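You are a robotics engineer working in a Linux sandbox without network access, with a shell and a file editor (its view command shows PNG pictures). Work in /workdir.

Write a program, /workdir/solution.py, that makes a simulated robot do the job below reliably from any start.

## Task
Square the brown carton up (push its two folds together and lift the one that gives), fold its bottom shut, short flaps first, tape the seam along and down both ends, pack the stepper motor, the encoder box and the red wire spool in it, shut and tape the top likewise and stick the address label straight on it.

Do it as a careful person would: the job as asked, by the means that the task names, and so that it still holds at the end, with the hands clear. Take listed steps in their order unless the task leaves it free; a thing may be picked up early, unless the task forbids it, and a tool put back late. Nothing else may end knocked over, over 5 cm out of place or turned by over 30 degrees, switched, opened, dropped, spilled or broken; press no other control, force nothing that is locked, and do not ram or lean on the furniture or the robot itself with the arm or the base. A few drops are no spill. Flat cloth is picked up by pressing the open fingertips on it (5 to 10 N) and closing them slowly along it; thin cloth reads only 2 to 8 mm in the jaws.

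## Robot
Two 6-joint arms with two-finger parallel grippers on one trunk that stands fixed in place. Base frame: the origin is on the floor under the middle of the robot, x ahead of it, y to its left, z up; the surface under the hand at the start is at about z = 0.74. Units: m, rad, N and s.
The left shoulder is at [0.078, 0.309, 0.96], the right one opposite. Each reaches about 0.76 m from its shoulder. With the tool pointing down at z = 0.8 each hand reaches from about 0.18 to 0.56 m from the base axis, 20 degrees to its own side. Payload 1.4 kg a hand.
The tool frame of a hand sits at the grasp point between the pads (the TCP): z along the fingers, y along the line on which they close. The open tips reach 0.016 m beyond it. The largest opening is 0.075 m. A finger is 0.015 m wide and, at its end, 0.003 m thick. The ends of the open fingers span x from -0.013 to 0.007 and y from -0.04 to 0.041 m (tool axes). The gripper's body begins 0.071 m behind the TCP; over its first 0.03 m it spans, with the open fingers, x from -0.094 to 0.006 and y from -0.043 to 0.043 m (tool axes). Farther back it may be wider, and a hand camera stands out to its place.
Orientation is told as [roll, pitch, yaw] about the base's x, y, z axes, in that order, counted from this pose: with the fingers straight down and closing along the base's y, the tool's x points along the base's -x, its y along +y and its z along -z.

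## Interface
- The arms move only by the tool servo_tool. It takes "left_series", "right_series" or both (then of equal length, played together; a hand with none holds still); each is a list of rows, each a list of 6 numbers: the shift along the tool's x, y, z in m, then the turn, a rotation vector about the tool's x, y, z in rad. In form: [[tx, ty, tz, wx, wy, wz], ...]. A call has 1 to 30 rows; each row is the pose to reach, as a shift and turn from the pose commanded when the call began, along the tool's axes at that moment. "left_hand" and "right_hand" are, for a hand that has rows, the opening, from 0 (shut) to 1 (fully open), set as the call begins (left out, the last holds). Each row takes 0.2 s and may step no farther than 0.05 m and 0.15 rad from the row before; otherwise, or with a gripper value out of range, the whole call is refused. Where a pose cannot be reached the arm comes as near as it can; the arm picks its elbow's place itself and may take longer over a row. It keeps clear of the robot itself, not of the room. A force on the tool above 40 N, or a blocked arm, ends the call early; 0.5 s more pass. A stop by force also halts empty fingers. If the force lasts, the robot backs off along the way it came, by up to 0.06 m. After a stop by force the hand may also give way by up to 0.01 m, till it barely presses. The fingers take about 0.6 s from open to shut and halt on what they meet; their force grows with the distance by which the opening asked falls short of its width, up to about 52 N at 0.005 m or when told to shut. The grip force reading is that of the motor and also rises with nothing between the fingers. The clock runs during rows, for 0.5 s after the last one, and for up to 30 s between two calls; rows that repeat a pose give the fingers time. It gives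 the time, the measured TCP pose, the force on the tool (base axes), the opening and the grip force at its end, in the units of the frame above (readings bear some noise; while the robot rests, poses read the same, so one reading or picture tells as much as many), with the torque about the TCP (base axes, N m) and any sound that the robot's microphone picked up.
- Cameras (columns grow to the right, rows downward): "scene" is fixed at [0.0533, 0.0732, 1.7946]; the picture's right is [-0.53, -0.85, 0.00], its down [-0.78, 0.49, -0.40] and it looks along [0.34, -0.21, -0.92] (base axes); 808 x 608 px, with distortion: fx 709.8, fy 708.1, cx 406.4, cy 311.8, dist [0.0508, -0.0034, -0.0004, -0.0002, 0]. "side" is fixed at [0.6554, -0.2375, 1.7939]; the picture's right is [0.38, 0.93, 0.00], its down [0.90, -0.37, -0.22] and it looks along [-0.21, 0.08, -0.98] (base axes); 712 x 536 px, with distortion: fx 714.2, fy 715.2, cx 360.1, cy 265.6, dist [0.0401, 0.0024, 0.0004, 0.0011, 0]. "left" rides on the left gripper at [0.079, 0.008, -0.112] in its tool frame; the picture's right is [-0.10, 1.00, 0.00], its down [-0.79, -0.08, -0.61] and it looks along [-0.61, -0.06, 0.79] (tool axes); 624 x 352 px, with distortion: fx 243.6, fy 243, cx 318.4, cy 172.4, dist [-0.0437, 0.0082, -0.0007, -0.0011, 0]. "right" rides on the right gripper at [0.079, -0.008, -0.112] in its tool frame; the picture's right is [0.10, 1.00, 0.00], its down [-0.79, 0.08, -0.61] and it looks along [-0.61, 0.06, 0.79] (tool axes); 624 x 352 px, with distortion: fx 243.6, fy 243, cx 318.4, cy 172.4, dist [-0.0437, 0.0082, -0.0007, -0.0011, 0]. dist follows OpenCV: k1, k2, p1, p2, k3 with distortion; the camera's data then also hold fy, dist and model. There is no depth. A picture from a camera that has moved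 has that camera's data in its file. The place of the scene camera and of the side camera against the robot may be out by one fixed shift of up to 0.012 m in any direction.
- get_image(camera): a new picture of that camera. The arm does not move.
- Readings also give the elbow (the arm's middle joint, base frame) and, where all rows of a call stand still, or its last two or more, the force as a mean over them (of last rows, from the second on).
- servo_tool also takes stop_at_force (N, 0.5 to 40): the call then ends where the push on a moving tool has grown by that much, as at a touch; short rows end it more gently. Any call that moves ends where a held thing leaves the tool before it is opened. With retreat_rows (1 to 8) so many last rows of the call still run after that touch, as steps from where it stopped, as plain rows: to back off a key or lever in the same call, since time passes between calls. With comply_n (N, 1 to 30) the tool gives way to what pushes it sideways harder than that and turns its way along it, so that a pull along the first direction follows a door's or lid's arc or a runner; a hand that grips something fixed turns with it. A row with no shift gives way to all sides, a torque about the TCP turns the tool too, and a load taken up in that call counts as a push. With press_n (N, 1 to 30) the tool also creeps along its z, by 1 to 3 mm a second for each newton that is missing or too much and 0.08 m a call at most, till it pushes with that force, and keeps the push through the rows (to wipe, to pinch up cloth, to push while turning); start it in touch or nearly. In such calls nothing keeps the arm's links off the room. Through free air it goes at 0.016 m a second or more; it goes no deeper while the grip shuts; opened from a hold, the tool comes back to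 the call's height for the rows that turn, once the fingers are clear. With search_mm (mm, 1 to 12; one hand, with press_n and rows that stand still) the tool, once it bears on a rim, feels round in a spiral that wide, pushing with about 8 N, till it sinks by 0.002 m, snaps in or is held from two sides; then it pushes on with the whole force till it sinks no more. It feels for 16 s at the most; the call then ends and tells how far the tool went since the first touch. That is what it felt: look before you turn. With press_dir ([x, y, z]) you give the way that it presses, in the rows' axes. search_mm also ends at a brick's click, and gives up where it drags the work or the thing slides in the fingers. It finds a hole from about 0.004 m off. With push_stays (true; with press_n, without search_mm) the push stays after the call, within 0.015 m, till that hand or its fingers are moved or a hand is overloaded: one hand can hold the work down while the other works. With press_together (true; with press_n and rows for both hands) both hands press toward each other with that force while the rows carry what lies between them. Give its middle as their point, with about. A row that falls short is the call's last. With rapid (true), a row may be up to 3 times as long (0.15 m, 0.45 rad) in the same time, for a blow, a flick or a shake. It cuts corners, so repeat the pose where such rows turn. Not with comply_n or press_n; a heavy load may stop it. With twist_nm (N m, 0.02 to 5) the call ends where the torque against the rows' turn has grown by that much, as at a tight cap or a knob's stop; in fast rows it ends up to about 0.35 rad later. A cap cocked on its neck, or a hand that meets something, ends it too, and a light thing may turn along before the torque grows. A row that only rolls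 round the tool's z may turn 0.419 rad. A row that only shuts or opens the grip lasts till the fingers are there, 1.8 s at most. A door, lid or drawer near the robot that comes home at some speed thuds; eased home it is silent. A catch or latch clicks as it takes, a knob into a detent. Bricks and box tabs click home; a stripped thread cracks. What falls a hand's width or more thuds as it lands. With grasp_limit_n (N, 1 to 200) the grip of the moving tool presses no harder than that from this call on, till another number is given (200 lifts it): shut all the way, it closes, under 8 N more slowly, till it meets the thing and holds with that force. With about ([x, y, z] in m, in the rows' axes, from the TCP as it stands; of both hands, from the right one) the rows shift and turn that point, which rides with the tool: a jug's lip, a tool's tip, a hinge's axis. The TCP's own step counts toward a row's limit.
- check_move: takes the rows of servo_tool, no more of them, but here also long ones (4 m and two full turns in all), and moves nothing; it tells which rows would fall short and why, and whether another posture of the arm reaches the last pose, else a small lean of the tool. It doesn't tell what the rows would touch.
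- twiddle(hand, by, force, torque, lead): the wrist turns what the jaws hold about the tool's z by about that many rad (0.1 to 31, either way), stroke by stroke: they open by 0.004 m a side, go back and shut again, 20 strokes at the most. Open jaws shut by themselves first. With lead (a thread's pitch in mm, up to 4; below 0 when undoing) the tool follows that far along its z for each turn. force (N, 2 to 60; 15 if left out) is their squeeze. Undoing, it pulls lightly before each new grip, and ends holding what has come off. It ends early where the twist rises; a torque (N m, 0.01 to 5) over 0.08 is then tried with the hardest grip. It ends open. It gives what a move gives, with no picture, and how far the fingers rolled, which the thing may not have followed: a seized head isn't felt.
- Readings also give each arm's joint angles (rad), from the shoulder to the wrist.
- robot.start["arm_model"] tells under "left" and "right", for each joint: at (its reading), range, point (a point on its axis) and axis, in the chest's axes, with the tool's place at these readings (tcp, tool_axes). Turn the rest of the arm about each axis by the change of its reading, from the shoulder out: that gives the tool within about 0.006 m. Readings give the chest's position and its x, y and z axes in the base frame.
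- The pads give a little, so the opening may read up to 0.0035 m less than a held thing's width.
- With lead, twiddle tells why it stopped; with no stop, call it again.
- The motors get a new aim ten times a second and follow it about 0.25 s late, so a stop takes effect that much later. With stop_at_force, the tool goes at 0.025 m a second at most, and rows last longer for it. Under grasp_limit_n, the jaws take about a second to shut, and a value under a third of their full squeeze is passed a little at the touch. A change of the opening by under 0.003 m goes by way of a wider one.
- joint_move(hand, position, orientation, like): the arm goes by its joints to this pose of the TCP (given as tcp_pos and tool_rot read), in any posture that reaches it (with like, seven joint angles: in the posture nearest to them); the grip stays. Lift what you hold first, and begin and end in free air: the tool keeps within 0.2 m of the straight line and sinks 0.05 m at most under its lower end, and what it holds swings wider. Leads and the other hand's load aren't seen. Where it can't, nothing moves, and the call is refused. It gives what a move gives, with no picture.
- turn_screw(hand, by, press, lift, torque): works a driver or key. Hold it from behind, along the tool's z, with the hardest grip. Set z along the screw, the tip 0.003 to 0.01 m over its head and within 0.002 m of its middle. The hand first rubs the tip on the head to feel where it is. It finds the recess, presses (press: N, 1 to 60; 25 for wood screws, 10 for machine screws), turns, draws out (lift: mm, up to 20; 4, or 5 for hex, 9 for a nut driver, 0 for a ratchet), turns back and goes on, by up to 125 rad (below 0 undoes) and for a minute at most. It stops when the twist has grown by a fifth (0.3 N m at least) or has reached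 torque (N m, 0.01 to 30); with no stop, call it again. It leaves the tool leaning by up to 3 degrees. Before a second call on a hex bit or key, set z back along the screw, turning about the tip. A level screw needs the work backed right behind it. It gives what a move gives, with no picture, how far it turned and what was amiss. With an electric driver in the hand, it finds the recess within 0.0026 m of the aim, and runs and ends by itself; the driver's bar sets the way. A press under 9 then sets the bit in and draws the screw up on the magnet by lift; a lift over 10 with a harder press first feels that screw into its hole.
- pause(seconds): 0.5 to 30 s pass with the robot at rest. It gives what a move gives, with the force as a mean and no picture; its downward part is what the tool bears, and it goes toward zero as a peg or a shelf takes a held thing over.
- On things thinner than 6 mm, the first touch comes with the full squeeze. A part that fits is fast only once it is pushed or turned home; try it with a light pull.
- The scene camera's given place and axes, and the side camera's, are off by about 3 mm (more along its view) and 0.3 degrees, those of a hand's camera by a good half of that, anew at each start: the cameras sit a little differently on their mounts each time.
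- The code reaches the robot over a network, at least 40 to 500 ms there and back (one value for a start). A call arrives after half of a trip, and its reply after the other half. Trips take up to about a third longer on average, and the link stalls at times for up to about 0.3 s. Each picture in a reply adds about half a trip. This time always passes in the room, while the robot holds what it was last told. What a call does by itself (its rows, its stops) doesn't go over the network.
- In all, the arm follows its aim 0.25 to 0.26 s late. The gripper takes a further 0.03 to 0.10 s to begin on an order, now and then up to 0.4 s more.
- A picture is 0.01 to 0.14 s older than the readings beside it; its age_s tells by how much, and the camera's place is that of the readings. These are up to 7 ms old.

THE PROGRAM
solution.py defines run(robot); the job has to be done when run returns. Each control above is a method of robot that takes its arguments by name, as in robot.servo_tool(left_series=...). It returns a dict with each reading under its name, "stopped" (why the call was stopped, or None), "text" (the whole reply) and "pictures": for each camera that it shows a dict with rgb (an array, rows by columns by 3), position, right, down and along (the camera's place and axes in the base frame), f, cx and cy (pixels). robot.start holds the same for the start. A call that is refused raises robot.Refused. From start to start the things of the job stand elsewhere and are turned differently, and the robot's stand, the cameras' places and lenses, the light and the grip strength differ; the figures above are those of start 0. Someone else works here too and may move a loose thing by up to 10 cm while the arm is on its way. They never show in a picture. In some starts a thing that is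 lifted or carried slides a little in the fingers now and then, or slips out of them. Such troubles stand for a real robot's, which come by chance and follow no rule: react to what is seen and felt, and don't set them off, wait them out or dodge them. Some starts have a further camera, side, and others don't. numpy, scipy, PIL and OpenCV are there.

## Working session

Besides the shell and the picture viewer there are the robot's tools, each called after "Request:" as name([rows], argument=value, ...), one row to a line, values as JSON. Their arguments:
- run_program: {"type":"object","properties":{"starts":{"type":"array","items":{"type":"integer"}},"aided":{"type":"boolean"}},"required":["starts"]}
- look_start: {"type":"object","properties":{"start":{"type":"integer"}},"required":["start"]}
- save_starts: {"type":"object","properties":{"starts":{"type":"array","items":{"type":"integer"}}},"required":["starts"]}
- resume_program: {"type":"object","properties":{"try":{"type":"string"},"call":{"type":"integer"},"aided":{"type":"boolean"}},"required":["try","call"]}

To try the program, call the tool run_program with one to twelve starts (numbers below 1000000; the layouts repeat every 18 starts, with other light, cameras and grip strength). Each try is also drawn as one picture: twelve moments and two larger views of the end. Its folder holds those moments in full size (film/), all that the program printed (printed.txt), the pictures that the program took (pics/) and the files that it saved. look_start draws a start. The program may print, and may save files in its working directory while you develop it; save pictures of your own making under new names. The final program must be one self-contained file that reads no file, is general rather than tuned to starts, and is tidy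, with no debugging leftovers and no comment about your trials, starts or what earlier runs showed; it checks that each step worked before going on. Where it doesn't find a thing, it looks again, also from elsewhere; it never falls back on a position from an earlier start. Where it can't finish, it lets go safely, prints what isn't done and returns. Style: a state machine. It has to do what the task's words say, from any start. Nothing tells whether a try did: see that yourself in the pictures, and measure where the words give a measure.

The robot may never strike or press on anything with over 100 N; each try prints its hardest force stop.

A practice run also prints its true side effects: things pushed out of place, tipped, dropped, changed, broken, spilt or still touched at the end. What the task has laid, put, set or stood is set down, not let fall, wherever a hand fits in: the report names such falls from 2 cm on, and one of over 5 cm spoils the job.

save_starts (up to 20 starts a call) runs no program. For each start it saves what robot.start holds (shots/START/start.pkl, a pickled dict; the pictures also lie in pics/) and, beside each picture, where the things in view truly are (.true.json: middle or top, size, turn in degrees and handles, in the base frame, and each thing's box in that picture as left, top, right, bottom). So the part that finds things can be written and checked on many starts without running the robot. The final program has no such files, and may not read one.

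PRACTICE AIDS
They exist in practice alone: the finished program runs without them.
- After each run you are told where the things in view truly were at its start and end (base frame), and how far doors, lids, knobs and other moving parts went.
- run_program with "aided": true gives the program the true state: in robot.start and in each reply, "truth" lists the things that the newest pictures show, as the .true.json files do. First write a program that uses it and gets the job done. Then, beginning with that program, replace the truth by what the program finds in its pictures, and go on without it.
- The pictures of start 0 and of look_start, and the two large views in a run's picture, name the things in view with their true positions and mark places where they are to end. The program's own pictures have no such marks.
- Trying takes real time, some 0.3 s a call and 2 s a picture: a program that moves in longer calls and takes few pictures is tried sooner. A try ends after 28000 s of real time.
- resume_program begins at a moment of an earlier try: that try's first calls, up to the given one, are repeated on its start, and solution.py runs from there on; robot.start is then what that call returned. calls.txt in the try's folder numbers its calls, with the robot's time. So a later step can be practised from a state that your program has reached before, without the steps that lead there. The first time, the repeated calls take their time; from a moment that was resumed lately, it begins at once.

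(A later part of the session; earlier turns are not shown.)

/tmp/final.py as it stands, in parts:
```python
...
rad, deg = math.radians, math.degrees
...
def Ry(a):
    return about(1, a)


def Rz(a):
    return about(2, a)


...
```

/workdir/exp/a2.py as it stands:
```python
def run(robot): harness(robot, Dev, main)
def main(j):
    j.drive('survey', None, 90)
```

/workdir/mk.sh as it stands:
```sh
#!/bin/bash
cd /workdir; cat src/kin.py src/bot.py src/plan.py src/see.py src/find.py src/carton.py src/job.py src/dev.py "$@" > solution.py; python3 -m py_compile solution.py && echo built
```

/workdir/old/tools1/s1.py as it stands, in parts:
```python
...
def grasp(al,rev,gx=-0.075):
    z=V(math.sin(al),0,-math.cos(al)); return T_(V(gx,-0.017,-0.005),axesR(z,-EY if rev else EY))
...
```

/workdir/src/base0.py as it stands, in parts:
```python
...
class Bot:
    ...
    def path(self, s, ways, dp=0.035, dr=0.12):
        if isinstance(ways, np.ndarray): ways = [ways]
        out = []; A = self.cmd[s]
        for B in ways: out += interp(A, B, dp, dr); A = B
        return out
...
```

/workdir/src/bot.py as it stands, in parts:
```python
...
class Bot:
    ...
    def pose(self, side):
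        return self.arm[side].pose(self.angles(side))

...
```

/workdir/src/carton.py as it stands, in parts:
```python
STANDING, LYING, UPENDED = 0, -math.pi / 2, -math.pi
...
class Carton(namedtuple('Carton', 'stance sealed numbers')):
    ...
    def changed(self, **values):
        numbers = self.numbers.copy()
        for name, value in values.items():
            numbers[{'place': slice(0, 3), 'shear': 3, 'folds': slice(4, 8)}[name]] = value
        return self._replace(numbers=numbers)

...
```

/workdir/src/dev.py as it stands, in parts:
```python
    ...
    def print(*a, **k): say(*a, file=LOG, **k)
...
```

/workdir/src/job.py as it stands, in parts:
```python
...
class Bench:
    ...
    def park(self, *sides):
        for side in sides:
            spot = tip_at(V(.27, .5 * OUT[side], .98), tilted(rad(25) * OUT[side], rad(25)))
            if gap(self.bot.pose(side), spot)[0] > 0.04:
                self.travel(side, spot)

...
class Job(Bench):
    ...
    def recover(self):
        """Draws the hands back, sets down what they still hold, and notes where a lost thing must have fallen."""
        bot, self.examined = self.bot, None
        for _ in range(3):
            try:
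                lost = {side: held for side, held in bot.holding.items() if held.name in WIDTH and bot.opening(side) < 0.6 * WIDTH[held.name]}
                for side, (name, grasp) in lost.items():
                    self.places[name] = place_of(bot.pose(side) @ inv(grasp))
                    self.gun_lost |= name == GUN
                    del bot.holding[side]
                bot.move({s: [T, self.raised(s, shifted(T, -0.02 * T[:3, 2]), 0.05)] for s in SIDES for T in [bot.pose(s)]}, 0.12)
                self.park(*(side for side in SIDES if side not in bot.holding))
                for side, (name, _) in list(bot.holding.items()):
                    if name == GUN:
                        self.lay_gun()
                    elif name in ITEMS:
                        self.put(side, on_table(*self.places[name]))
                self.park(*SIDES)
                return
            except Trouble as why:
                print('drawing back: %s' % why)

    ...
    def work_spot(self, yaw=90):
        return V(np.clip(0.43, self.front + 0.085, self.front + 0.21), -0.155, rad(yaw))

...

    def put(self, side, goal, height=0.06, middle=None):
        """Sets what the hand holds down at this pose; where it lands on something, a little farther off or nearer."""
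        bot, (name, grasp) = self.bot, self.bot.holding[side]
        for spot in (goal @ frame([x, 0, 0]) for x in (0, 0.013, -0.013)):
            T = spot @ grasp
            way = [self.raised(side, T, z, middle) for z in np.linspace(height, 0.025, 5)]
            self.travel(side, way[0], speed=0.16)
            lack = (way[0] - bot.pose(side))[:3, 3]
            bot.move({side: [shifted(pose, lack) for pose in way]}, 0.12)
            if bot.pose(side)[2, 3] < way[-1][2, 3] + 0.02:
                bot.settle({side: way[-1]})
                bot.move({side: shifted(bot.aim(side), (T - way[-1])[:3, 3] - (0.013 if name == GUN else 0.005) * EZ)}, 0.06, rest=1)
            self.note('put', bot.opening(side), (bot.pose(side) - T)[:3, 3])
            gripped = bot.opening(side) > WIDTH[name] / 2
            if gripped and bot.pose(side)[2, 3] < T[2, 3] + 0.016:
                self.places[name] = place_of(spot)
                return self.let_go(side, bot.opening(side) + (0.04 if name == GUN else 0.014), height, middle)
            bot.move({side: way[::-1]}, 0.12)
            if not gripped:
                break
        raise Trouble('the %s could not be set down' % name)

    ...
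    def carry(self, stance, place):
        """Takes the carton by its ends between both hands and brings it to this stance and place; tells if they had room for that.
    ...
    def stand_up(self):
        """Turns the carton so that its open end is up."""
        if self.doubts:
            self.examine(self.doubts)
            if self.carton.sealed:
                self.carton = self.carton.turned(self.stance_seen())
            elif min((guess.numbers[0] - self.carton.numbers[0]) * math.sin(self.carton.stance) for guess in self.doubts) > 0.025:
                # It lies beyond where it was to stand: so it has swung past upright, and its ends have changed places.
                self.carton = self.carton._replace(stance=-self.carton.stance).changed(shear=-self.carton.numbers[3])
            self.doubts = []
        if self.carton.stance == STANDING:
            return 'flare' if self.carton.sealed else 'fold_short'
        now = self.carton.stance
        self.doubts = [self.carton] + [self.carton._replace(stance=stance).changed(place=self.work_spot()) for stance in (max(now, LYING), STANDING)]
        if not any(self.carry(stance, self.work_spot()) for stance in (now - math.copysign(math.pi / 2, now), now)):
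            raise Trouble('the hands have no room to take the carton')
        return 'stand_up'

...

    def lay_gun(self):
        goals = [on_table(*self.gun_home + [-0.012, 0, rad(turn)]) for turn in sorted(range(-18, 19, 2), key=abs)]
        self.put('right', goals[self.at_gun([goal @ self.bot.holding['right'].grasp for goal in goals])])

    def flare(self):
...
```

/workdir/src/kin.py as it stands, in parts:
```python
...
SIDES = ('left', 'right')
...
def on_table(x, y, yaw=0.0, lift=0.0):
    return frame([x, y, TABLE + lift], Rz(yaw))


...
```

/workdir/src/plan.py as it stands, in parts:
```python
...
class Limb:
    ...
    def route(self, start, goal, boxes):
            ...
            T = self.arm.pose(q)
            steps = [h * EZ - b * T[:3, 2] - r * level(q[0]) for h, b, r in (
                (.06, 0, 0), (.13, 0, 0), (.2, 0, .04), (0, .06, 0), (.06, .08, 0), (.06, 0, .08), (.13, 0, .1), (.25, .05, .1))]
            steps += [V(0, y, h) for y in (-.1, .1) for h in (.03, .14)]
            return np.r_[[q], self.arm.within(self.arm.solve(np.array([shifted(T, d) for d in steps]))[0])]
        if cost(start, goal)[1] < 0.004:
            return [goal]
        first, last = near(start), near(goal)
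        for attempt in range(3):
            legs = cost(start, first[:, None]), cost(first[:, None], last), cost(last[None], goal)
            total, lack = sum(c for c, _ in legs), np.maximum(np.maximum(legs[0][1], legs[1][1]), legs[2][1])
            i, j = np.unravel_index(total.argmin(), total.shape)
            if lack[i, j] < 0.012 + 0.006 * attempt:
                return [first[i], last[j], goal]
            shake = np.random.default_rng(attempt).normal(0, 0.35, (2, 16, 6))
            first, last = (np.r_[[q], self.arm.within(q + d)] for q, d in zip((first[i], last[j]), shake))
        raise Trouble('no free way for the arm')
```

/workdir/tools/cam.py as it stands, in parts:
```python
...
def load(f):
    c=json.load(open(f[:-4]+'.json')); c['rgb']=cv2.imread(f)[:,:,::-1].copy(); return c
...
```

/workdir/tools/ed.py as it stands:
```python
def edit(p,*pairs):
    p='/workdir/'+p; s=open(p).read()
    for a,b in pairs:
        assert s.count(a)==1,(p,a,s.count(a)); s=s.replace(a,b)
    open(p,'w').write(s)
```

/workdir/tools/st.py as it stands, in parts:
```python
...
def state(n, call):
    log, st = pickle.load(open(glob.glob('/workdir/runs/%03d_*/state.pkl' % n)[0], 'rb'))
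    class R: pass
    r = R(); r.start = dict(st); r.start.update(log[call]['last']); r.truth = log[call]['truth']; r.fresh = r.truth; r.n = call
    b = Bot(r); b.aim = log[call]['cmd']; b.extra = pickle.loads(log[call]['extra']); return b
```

View /workdir/runs/063_start239/film.png

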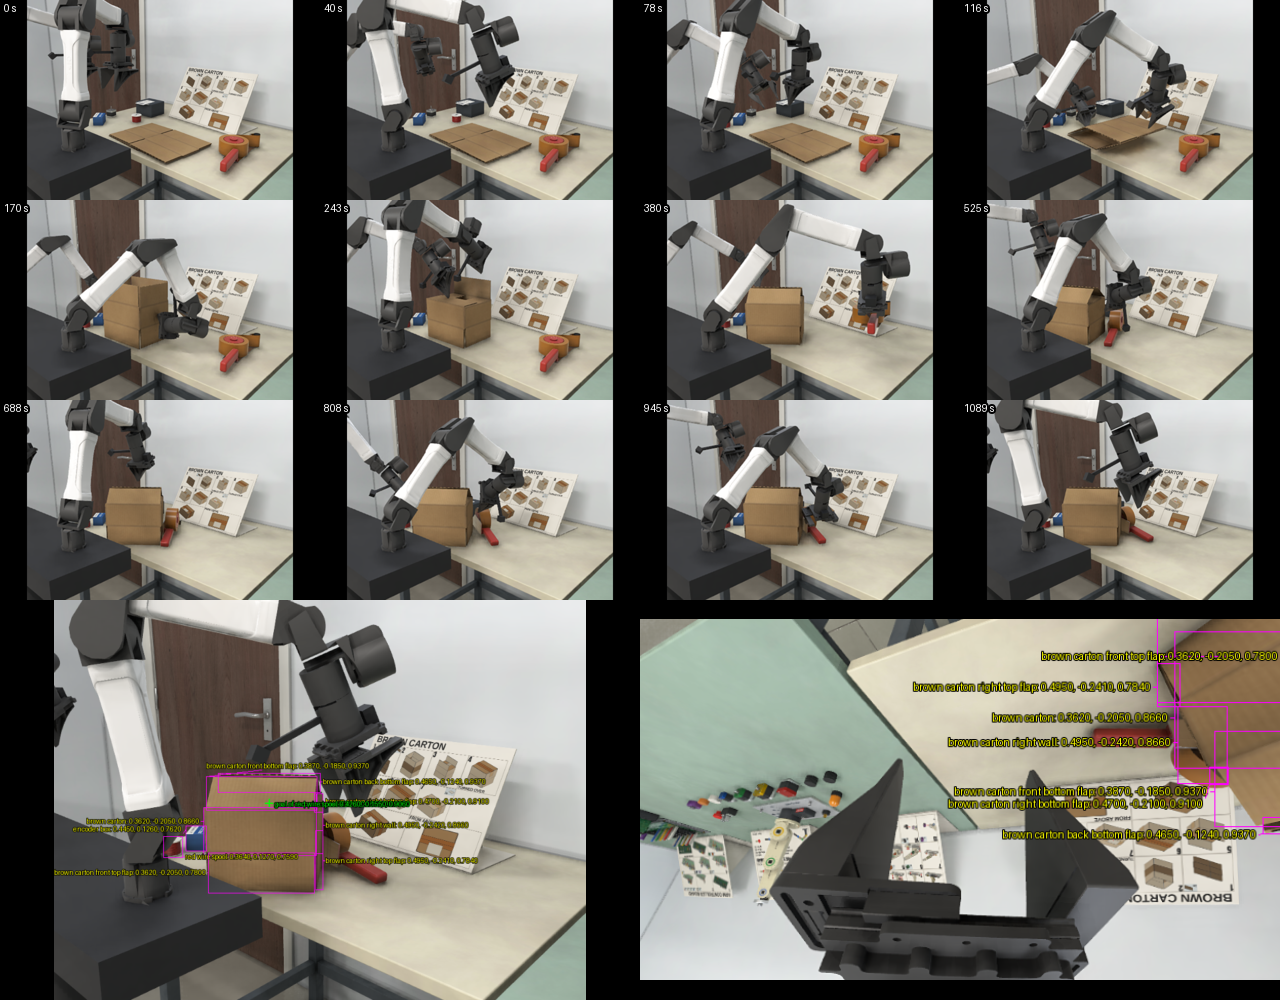

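```bash
cd /workdir; python3 - <<'E'
import sys; sys.path.insert(0,'tools')
from ed import edit
edit('src/job.py',
("""    def put(self, side, goal, height=0.06, middle=None):
        \"\"\"Sets what the hand holds down at this pose; where it lands on something, a little farther off or nearer.\"\"\"
""","""    def put(self, side, goal, height=0.06, middle=None, early=0.016):
        \"\"\"Sets what the hand holds down at this pose; where it lands more than so much early, a little farther off or nearer.\"\"\"
"""),
("if gripped and bot.pose(side)[2, 3] < T[2, 3] + 0.016:","if gripped and bot.pose(side)[2, 3] < T[2, 3] + early:"),
("""    def lay_gun(self):
""","""    def lay_gun(self):
        \"\"\"If the gun has slid in the fingers, it meets the table early and is let go there.\"\"\"
"""),
("for goal in goals])])\n","for goal in goals])], early=0.06)\n"),
("self.put(side, on_table(*self.places[name]))\n                self.park(*SIDES)","self.put(side, on_table(*self.places[name]), early=0.016 + 0.02 * attempt)\n                self.park(*SIDES)"),
("""        for _ in range(3):
            try:
                lost =""","""        for attempt in range(3):
            try:
                lost ="""),
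("""        self.doubts = [self.carton] + [self.carton._replace(stance=stance).changed(place=self.work_spot()) for stance in (max(now, LYING), STANDING)]
        if not any(self.carry(stance, self.work_spot()) for stance in (now - math.copysign(math.pi / 2, now), now)):
""","""        # Laid on its side, the carton may rock towards the table's edge; so that is done farther in.
        spot = self.work_spot()
        spot[0] = max(spot[0], self.front + 0.14 * (now == UPENDED))
        self.doubts = [self.carton] + [self.carton._replace(stance=stance).changed(place=spot) for stance in (max(now, LYING), STANDING)]
        if not (self.carry(now - math.copysign(math.pi / 2, now), spot) or self.carry(now, self.work_spot())):
"""))
E
sed -n '/^def label_spot/,/^AGAIN_FROM/p' src/job.py;  sed -n '/def label_grasp/,/def tidy/p' src/job.py; grep -n "^X0\|^GY" src/dev.py; ./mk.sh exp/a2.py; (python3 tools/sim.py 8 > /tmp/sim8.txt 2>&1 &) ; python3 tools/sim.py 4 > /tmp/sim4.txt 2>&1; grep -h -o "carry [^;]*" /tmp/sim8.txt /tmp/sim4.txt | cut -c1-60
```

```text
def label_spot(carton, side):
    """The label's place on the carton, on this side of the seam."""
    return carton.lid() @ frame([0.025, 0.04 * side, 0])


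def label_way(carton, side, grasp):
    """The poses in which a hand with this grasp, or a stack of such, lays the label and then leaves it."""
    R = Ry(rad(-17)) @ grasp[..., :3, :3]
    return np.array([label_spot(carton, side) @ frame([x, 0, z], R) for x, z in ((.03, .07), (.035, .035), (.046, .014), (.086, .014), (.11, .075))])


MOST_VISITS = {'make_room': 12, 'align': 40, 'raise_fold': 16, 'square_up': 10, 'fold_long': 12, 'pack': 24, 'turn': 24, 'fetch_gun': 40}
AGAIN_FROM = {'raise_fold': 'align', 'fold_far': 'fold_long', 'take_gun': 'fetch_gun', 'tape': 'fetch_gun', 'return_gun': 'fetch_gun',
    def label_grasp(self, carton):
        """The grasp with which the left hand has most room, both at the feeder and on this carton, and its mark."""
        L, boxes = on_table(*self.places[LABEL]), self.obstacles(None, [LABEL, CARTON]) + carton.boxes()
        taking = [self.limb('left', 0.03).rate(shifted(L @ LABEL_GRASPS, back * L[:3, 0]), boxes, False)[1] for back in (0, 0.04)]
        laying = [self.limb('left', 0).rate(label_way(carton, side, LABEL_GRASPS), boxes)[1].reshape(-1, len(LABEL_GRASPS)).min(0) for side in (-1, 1)]
        marks = np.minimum(np.min(taking, 0), np.max(laying, 0) + 0.2).clip(None, 0.6) - 0.006 * np.arange(len(LABEL_GRASPS))
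        return LABEL_GRASPS[marks.argmax()], marks.max()

    def take_label(self):
        """Pinches the end of the label that stands out of the feeder, and draws it off; a carton that is in the way is moved first."""
        bot = self.bot
        if 'left' in bot.holding:
            return 'stick_label'
        self.examine()
        self.park('right')
        self.sight(LABEL, ['left'], (0.2, 0.24))
        grasp, mark = self.label_grasp(self.carton)
        if mark < 0.25 and self.visits['take_label'] < 4:
            spots = [V(max(self.front + 0.1, self.work_spot()[0] - back), y, rad(yaw)) for back in (0.03, 0) for y in (-0.2, -0.24) for yaw in (125, 110)]
            marks = V(*[self.label_grasp(self.carton.changed(place=spot))[1] for spot in spots])
            self.note('spots', mark, marks.round(2).tolist())
            if any(self.carry(STANDING, spots[k]) for k in np.argsort(-marks, kind='stable') if marks[k] > mark + 0.15):
                return 'take_label'
        L = on_table(*self.places[LABEL])
        T = L @ grasp
        self.note('label', describe(T), describe(grasp), mark)
        self.travel('left', shifted(T, 0.04 * L[:3, 0]), 0.03)
        self.empty_pinch = self.pinch()
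        bot.grip({'left': 0.03})
        bot.settle({'left': shifted(T, 0.04 * L[:3, 0])})
        bot.move({'left': shifted(bot.aim('left'), -0.04 * L[:3, 0])}, 0.06)
        bot.settle({'left': T})
        force = self.pinch()
        self.note('pinched', self.empty_pinch, force)
        bot.move({'left': [shifted(bot.aim('left'), back * L[:3, 0] + up * EZ) for back, up in ((0.01, 0.02), (0.03, 0.08))]}, 0.05)
        if force < 1.14 * self.empty_pinch:
            raise Trouble('the label was not gripped')
        bot.holding['left'] = Held(LABEL, grasp)
        return 'stick_label'

    def pinch(self):
        """Shuts the left fingers and tells their force; the label is too thin to show in the opening, but it raises that force."""
        self.bot.grip({'left': 0}, 5)
        return self.bot.now['left_grip_force']

    def on_label(self, xs, boxes):
        """The poses of the right fingertips, pressing with some force, in a posture that suits these places along the label."""
        spot, Rs = label_spot(self.carton, self.label_side), orientations(range(0, 151, 15), (20, 35, 50), (0,))
        marks = np.min([self.limb('right', 0).rate(tip_at(apply(spot, [x, 0, 0.003]), Rs), boxes)[1] for x in xs], 0)
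        R = Rs[np.argmax(np.minimum(marks, 0.7) - 0.3 * Rs[:, 2, 2])]
        self.note('rub', describe(frame(R=R)), marks.max())
        return lambda x, y, z=0.0, force=0.0: self.bot.arm['right'].loaded(tip_at(apply(spot, [x, y, z + 0.003]), R), -force * EZ)

    def pin_label(self, tips, x):
        """Presses there with the right fingertips, at the height that they feel; tells that height."""
        self.bot.move({'right': [tips(x, 0, 0.025), tips(x, 0), tips(x, 0, force=6)]}, 0.08, rest=1)
        felt = (self.bot.pose('right') - tips(x, 0))[2, 3]
        self.bot.move({'right': tips(x, 0, felt, 6)}, 0.08, rest=1)
        self.note('felt', felt)
        return felt

    def stick_label(self):
        """Lays the label lengthwise beside the seam, where the right fingertips pin it till the left ones are away."""
        bot, known = self.bot, self.carton
        # One camera alone measures less well than both did, but it shows if the carton has been moved.
        self.examine([known], ['right'])
        if (abs(self.carton.numbers - known.numbers)[:3] < [0.015, 0.015, rad(5)]).all():
            self.carton = known
        ways = {side: label_way(self.carton, side, bot.holding['left'].grasp) for side in (-1, 1)}
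        marks = {side: self.limb('left', 0).rate(way, self.obstacles(None, [LABEL]))[1].min() for side, way in ways.items()}
        self.label_side = max(marks, key=marks.get)
        way = ways[self.label_side]
        self.note('lay', describe(way[2]), *marks.values())
        self.park('right')
        self.travel('left', way[0], speed=0.14)
        bot.settle({'left': way[0]})
        self.label_note()
        tips = self.on_label([-0.025], self.obstacles() + [self.limb('left').body(bot.arm['left'].solve(way[2])[0])])
        self.travel('right', tips(-0.06, 0, 0.05), 0.0)
        way = [shifted(T, bot.lag('left')) for T in way]
        bot.move({'left': way[1:3]}, 0.04, rest=1)
        self.label_note()
        self.pin_label(tips, -0.025)
        self.label_note()
        held = bot.holding.pop('left')
        bot.grip({'left': 0.012})
        bot.move({'left': way[3:]}, 0.06)
        self.label_note()
        bot.move({'right': [tips(-0.025, 0), tips(-0.025, 0, 0.05)]}, 0.1)
        if self.pinch() > 1.14 * self.empty_pinch:
            bot.holding['left'] = held
            raise Trouble('the label has stayed on the finger')
        self.note('left', bot.now['left_grip_force'])
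        return 'press_label'

    def press_label(self):
        """Dabs the label down all over; rubbing would drag the carton along."""
        if 'left' in self.bot.holding:
            return 'stick_label'
        self.examine([self.carton])
        self.park('left')
        tips = self.on_label([-0.04, 0.04], self.obstacles())
        self.travel('right', tips(-0.02, 0, 0.04), 0.0)
        felt = self.pin_label(tips, -0.02)
        for x in (-0.02, 0, 0.02, 0.038, -0.038):
            dabs = [tips(x, y, z, force) for y in (0, -0.018, 0.018) for z, force in ((0.012, 0), (0, 0), (felt, 5), (0, 0), (0.012, 0))]
            self.bot.move({'right': dabs}, 0.1)
            self.label_note()
        self.bot.move({'right': tips(-0.038, 0, 0.06)})
        return 'check_label'

    def check_label(self):
        self.examine([self.carton])
        seen, warm, _ = self.top_colours(self.carton.lid(), np.arange(-0.1, 0.1, 0.002), np.arange(-0.074, 0.075, 0.002))
        best = seen.sum((1, 2)).argmax()
        paper = cv2.morphologyEx(np.uint8(np.where(seen[best], warm[best] < 0.25, (seen & (warm < 0.25)).any(0))), cv2.MORPH_OPEN, np.ones((5, 5)))
        if paper.sum() < 500:
            print('The label is not on the carton.')
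            return 'take_label'
        askew = wrap(rad(cv2.minAreaRect(cv2.findNonZero(paper))[2]), math.pi / 2)
        self.note('paper', int(paper.sum()), deg(askew))
        if abs(askew) > rad(10):
            print('Not done: the label sticks %.0f degrees askew.' % abs(deg(askew)))
        return 'tidy'

    def tidy(self):
67:X0 = [.22, .17, .22, .22, .32, .32, .27, .27, .37, .22, .27, .17, .27, .32, .22, .32, .27, .22]
68:GY = [-.561, -.511, -.561, -.511, -.511, -.561, -.561, -.611, -.511, -.511, -.511, -.561, -.661, -.611, -.611, -.611, -.561, -.661]
built
carry (-90 65 -60) 0.81 (76 68 107) 0.73
carry (-73 75 -15) 0.78 (75 60 25) 1.00
carry (-76 77 -30) 0.84 (69 69 92) 1.00
carry (-90 65 -60) 0.97 (76 68 127) 0.77
carry (-76 65 -36) 0.94 (75 60 45) 1.00
carry (-103 68 -52) 0.90 (76 68 87) 0.69
carry (-78 77 -30) 0.72 (74 60 45) 1.00
carry (-77 65 -36) 0.73 (68 69 112) 0.79
carry (-90 65 -60) 0.86 (76 68 127) 0.69
carry (-77 65 -36) 0.94 (83 66 29) 0.66
```

```bash
cd /workdir; ls runs/063_start249 runs/055_start231; grep -n "^LABEL_GRASPS" -A1 src/*.py | cut -c1-250; grep -n "def label_note" -A8 src/dev.py | cut -c1-260; for d in runs/05[0-4]_start*; do [ -f $d/log.txt ] && grep -E " label \(| lay \(|paper" $d/log.txt | cut -d'|' -f1 | tr '\n' ' ' | sed "s|^|$d |" && echo; done 2>/dev/null | grep paper | cut -c1-200; ls runs/063_start249/pics | grep png | tail -12 | tr '\n' ' '
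```

```text
runs/055_start231:
calls.txt
film.png
printed.txt
solution.py

runs/063_start249:
calls.txt
film
film.png
pics
printed.txt
solution.py
src/job.py:223:LABEL_GRASPS = frame([.046, 0, .075], orientations((180, 168, 192, 156, 204, 144, 216), (75, 70, 65), (90, -90)))
src/job.py-224-
109:    def label_note(self):
110-        t = self.bot.robot.fresh.get('address label'); self.note('label', {k: v for k, v in t.items() if k not in ('box', 'name', 'size')} if t else '')
111-    def drive(self, state, until=None, most=60):
112-        state = state or self.state
113-        for _ in range(most):
114-            self.state = state; self.mark(state)
115-            if state == until or state is None: return
116-            self.bot.tag = state; state = self.step(state)
117-            if self.troubles > self.TROUBLES: print('TOO MUCH TROUBLE'); return
runs/050_start11 #678 label (12 75 89) (180 75 89) 0.909  #684 lay (-60 57 89) 0.696 0.489  #710 paper 942 0.000  
runs/050_start13 #516 label (2 65 -89) (180 65 -89) 0.222  #523 lay (-56 48 -89) 1.000 1.000  #551 paper 918 0.000  
runs/050_start14 #497 label (-7 70 -89) (156 70 -89) 0.959  #503 lay (-84 54 -98) 1.000 0.267  #529 paper 957 4.764  
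runs/050_start15 #453 label (-22 65 -89) (144 65 -89) 0.540  #459 lay (-97 51 -102) 1.000 0.256  #485 paper 919 4.764  
runs/050_start16 #503 label (4 65 -89) (156 65 -89) 0.222  #509 lay (-83 49 -98) 1.000 0.594  #535 paper 955 0.000  
runs/050_start17 #618 label (-23 70 -89) (168 70 -89) 1.000  #624 lay (-69 53 -94) 1.000 0.876  #650 paper 1068 3.576  
runs/050_start7 #559 label (-31 70 -89) (144 70 -89) -0.392  #565 lay (-97 56 -101) 0.919 -0.071  #591 paper 818 0.000  
runs/050_start8 #520 label (-22 75 89) (180 75 89) 1.000  #527 lay (-50 57 89) 1.000 1.000  #553 paper 1004 0.000  
runs/050_start9 #448 label (0 75 89) (180 75 89) 1.000  #454 lay (-53 57 89) 1.000 1.000  #480 paper 892 0.000  
runs/051_start108 #549 label (-7 70 89) (180 70 89) 0.588  #557 lay (-54 52 89) 1.000 1.000  #584 paper 936 0.000  
runs/051_start111 #421 label (-25 70 -89) (180 70 -89) 0.582  #429 lay (-55 52 -89) 1.000 1.000  #456 paper 991 0.000  
runs/051_start112 #449 label (19 75 89) (180 75 89) 0.600  #457 lay (-56 57 89) 0.966 1.000  #484 paper 1483 0.000  
runs/051_start113 #414 label (0 75 -89) (180 75 -89) 0.594  #422 lay (-55 57 -89) 1.000 1.000  #449 paper 960 0.000  
runs/051_start114 #449 label (2 75 89) (180 75 89) 0.600  #457 lay (-56 57 89) 1.000 1.000  #484 paper 968 0.000  
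runs/051_start115 #478 label (-7 65 -89) (168 65 -89) 0.119  #488 lay (-70 48 -94) 1.000 1.000  #516 paper 804 2.203  
runs/051_start118 #415 label (0 75 89) (180 75 89) 0.600  #423 lay (-55 57 89) 1.000 1.000  #450 paper 920 0.000  
runs/051_start123 #427 label (-22 65 -89) (144 65 -89) 0.346  #435 lay (-96 51 -102) 1.000 0.252  #462 paper 961 4.399  
runs/051_start125 #564 label (-23 70 -89) (168 70 -89) 0.546  #572 lay (-69 53 -94) 1.000 0.819  #599 paper 972 2.121  
runs/052_start127 #530 label (9 65 89) (-156 65 89) 0.432  #540 lay (-31 49 98) 0.589 0.668  #569 paper 1487 0.000  
runs/052_start128 #605 label (-17 70 -89) (168 70 -89) 0.546  #615 lay (-70 53 -94) 1.000 0.870  #646 paper 1230 0.000  
runs/052_start129 #482 label (-25 70 -89) (180 70 -89) 0.582  #492 lay (-55 52 -89) 1.000 1.000  #523 paper 983 0.000  
runs/052_start134 #524 label (-22 75 89) (180 75 89) 0.600  #534 lay (-51 57 89) 1.000 1.000  #565 paper 1147 0.000  
runs/052_start138 #448 label (-14 75 -89) (144 75 -89) 0.414  #458 lay (-96 61 -101) 0.570 -0.452  #489 paper 899 2.291  
runs/052_start142 #505 label (28 65 89) (180 65 89) 0.543  #515 lay (-71 48 89) 0.706 1.000  #546 paper 1505 0.000  
runs/054_start204 #572 label (2 75 89) (180 75 89) 0.600  #582 lay (-54 57 89) 1.000 1.000  #613 paper 1069 0.000  
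runs/054_start207 #478 label (0 75 89) (180 75 89) 0.600  #488 lay (-54 57 89) 1.000 1.000  #519 paper 987 0.000  
runs/054_start209 #495 label (12 75 89) (180 75 89) 0.600  #505 lay (-61 57 89) 0.752 0.664  #536 paper 1047 0.000  
runs/054_start212 #443 label (-7 70 -89) (156 70 -89) 0.474  #453 lay (-84 54 -98) 1.000 0.232  #484 paper 1101 0.000  
runs/054_start214 #643 label (28 65 89) (180 65 89) 0.511  #653 lay (-70 48 89) 0.771 1.000  #684 paper 1509 0.000  
runs/054_start216 #481 label (-7 70 89) (180 70 89) 0.588  #491 lay (-57 52 89) 1.000 1.000  #522 paper 1109 0.000  
483_left.png 485_right.png 487_left.png 489_right.png 493_left.png 503_right.png 516_left.png 519_right.png 531_left.png 533_right.png 535_left.png 537_right.png 
```

```bash
cd /workdir; cat > tools/ends.py <<'E'
import cv2,sys,numpy as np,glob
run=sys.argv[1]; ims=[]
for s in sys.argv[2:]:
    i=cv2.imread('runs/%s_start%s/film.png'%(run,s))[600:,54:586]
    ims.append(cv2.putText(i.copy(),s,(5,24),0,.9,(0,255,255),2))
ims+=[ims[0]*0]*(-len(ims)%4)
cv2.imwrite('v/a.png',cv2.resize(np.vstack([np.hstack(ims[i:i+4]) for i in range(0,len(ims),4)]),None,fx=.8,fy=.8,interpolation=cv2.INTER_AREA))
E
cat > tools/last.py <<'E'
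import cv2,sys,numpy as np,glob
run=sys.argv[1]; ims=[]
for s in sys.argv[2:]:
    fs=sorted(glob.glob('runs/%s_start%s/pics/*.png'%(run,s))); k=max(i for i,f in enumerate(fs) if 'left' in f)
    for f in fs[k:k+2]:
        i=cv2.imread(f)[:250,110:530].astype(np.float32); i=np.uint8(np.clip(i*125/i.mean(),0,255))
        ims.append(cv2.putText(i.copy(),s,(5,24),0,.8,(0,255,255),2))
ims+=[ims[0]*0]*(-len(ims)%4)
cv2.imwrite('v/b.png',np.vstack([np.hstack(ims[i:i+4]) for i in range(0,len(ims),4)]))
E
python3 tools/last.py 063 240 241 243 244 245 246 247 248 249 250
```

```text
(no output)
```

View /workdir/v/b.png

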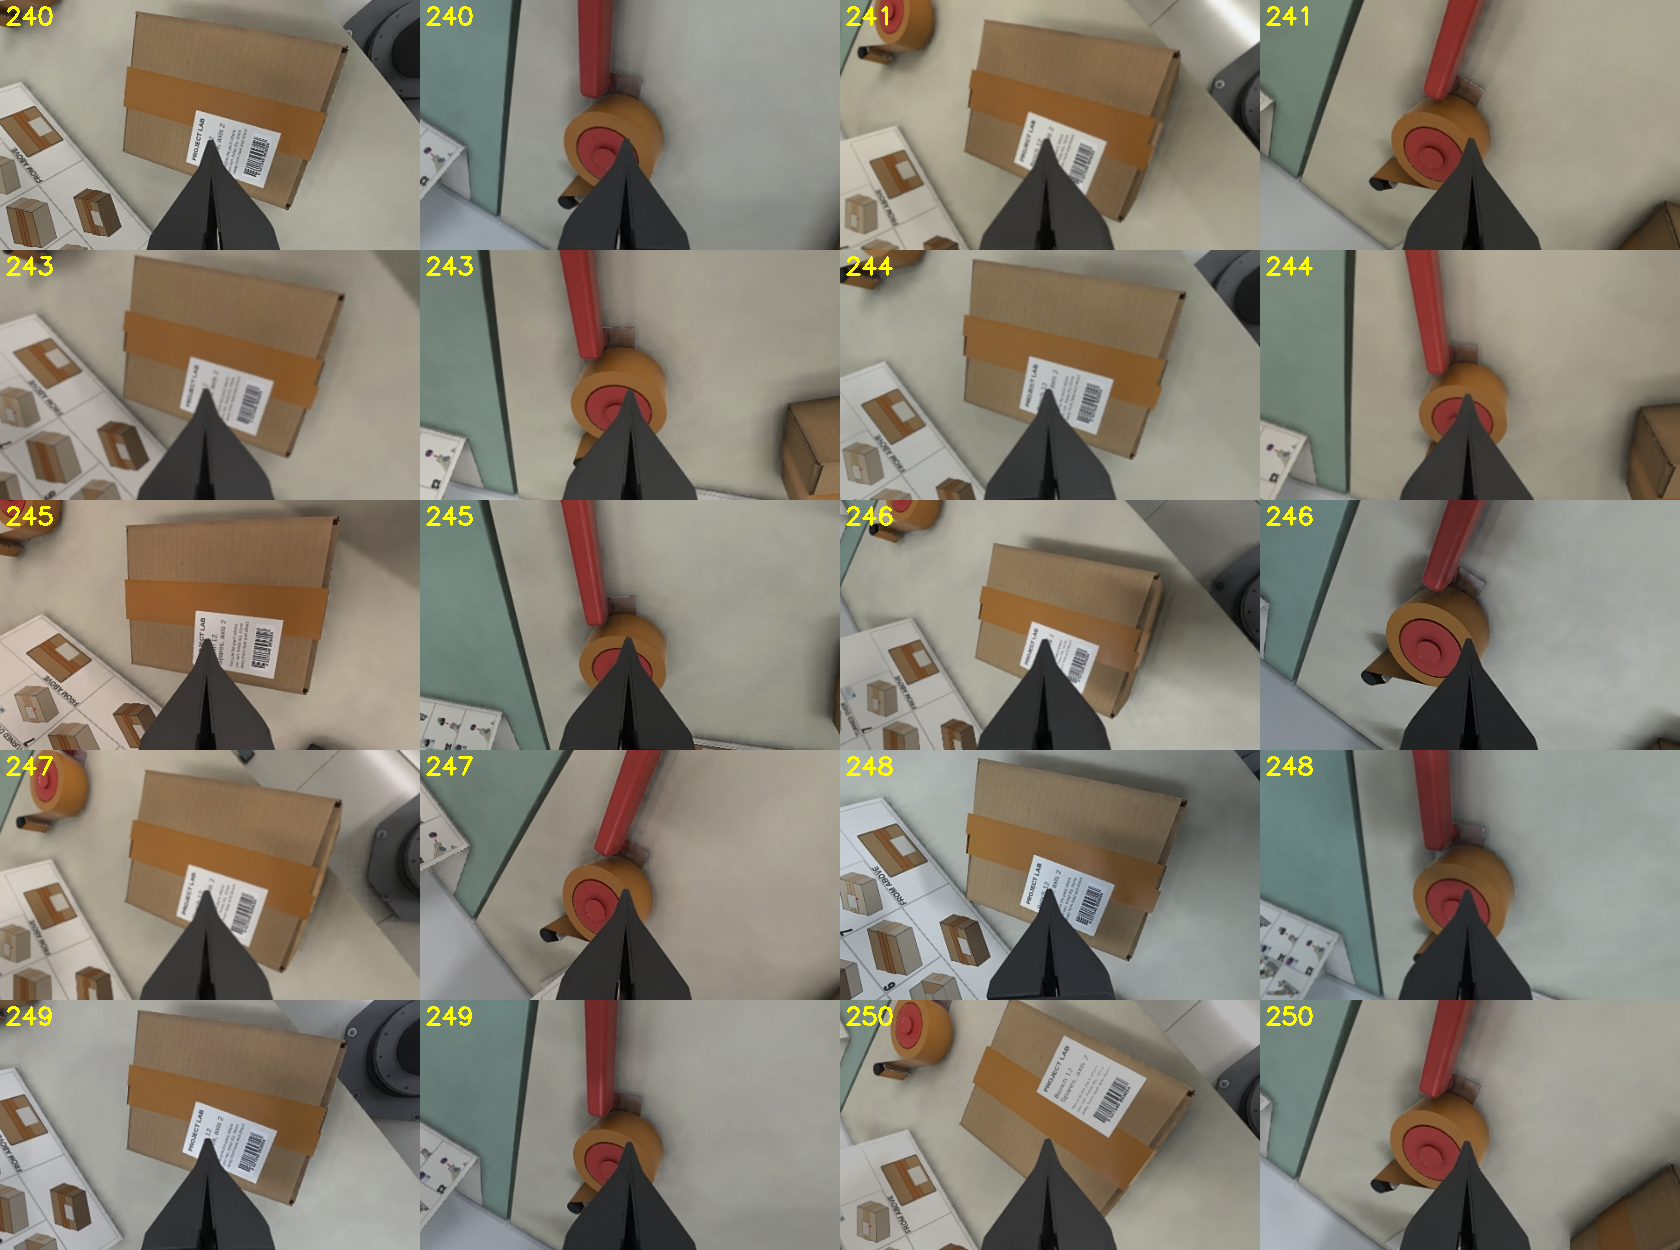

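```bash
cd /workdir; cat > /tmp/q.py <<'E'
import glob,pickle,re,numpy as np
R=[]
for d in sorted(glob.glob('runs/05[0-4]_start*')):
    try: L=open(d+'/log.txt').read(); s=pickle.load(open(d+'/state.pkl','rb'))
    except Exception as e: continue
    if 'paper' not in L: continue
    g=re.findall(r' label \((\S+) (\S+) (\S+)\) \((\S+) (\S+) (\S+)\)',L)[-1]; lay=re.findall(r' lay \((\S+) ',L)[-1]
    t=s['log'][max(s['log'])]['truth']
    e=(t['address label']['yaw']-t['brown carton']['yaw']+45)%90-45
    R.append((int(g[3])%360,int(g[4]),int(g[5]),int(g[0]),int(lay),e,d[5:]))
for r in sorted(R): print(r)
A=np.array([r[:6] for r in R],float); X=np.c_[A[:,0]-180,np.sign(A[:,2]),np.ones(len(A))]; c=np.linalg.lstsq(X,A[:,5],rcond=None)[0]; print(c,np.std(A[:,5]-X@c))
E
python3 /tmp/q.py
```

```text
(144, 65, -89, -22, -97, -5.0, '050_start15')
(144, 65, -89, -22, -96, -5.0, '051_start123')
(144, 70, -89, -31, -97, -4.0, '050_start7')
(144, 75, -89, -14, -96, -3.0, '052_start138')
(156, 65, -89, 4, -83, 0.0, '050_start16')
(156, 70, -89, -7, -84, -5.0, '050_start14')
(156, 70, -89, -7, -84, -3.0, '054_start212')
(168, 65, -89, -7, -70, -2.0, '051_start115')
(168, 70, -89, -23, -69, -3.0, '051_start125')
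(168, 70, -89, -23, -69, -2.0, '050_start17')
(168, 70, -89, -17, -70, -2.0, '052_start128')
(180, 65, -89, 2, -56, 0.0, '050_start13')
(180, 65, 89, 28, -71, 1.0, '052_start142')
(180, 65, 89, 28, -70, 0.0, '054_start214')
(180, 70, -89, -25, -55, -1.0, '052_start129')
(180, 70, -89, -25, -55, 0.0, '051_start111')
(180, 70, 89, -7, -57, -1.0, '054_start216')
(180, 70, 89, -7, -54, 0.0, '051_start108')
(180, 75, -89, 0, -55, 0.0, '051_start113')
(180, 75, 89, -22, -51, -1.0, '052_start134')
(180, 75, 89, -22, -50, 0.0, '050_start8')
(180, 75, 89, 0, -55, 0.0, '051_start118')
(180, 75, 89, 0, -54, 0.0, '054_start207')
(180, 75, 89, 0, -53, 1.0, '050_start9')
(180, 75, 89, 2, -56, -1.0, '051_start114')
(180, 75, 89, 2, -54, 0.0, '054_start204')
(180, 75, 89, 12, -61, -1.0, '054_start209')
(180, 75, 89, 12, -60, -1.0, '050_start11')
(180, 75, 89, 19, -56, 0.0, '051_start112')
(204, 65, 89, 9, -31, 0.0, '052_start127')
[ 0.08901515  0.21212121 -0.55454545] 0.9824726587811619
```

```bash
cd /workdir; python3 - <<'E'
import sys; sys.path.insert(0,'tools')
from ed import edit
edit('src/job.py',
("""lays the label and then leaves it.\"\"\"
    R = Ry(rad(-17)) @ grasp[..., :3, :3]
""","""lays the label and then leaves it.

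    The label droops from the fingers; pinched at a slant, it also swings a little aside, which the hand makes up for.\"\"\"
    R = Rz(0.13 * grasp[..., 1, 2]) @ Ry(rad(-17)) @ grasp[..., :3, :3]
"""))
E
./mk.sh exp/a2.py; (python3 tools/sim.py 7 > /tmp/sim7.txt 2>&1 &) ; python3 tools/sim.py 15 > /tmp/sim15.txt 2>&1; sleep 5; grep -h -o " lay ([^;]*\|t=[0-9]* end" /tmp/sim7.txt /tmp/sim15.txt | cut -c1-60; python3 final.py; cp solution.py old/final_065.py
```

```text
built
 lay (-55 57 89) 1.00 1.00
t=950 end
undefined set()
2328 lines, longest 167 over 150: 15
```

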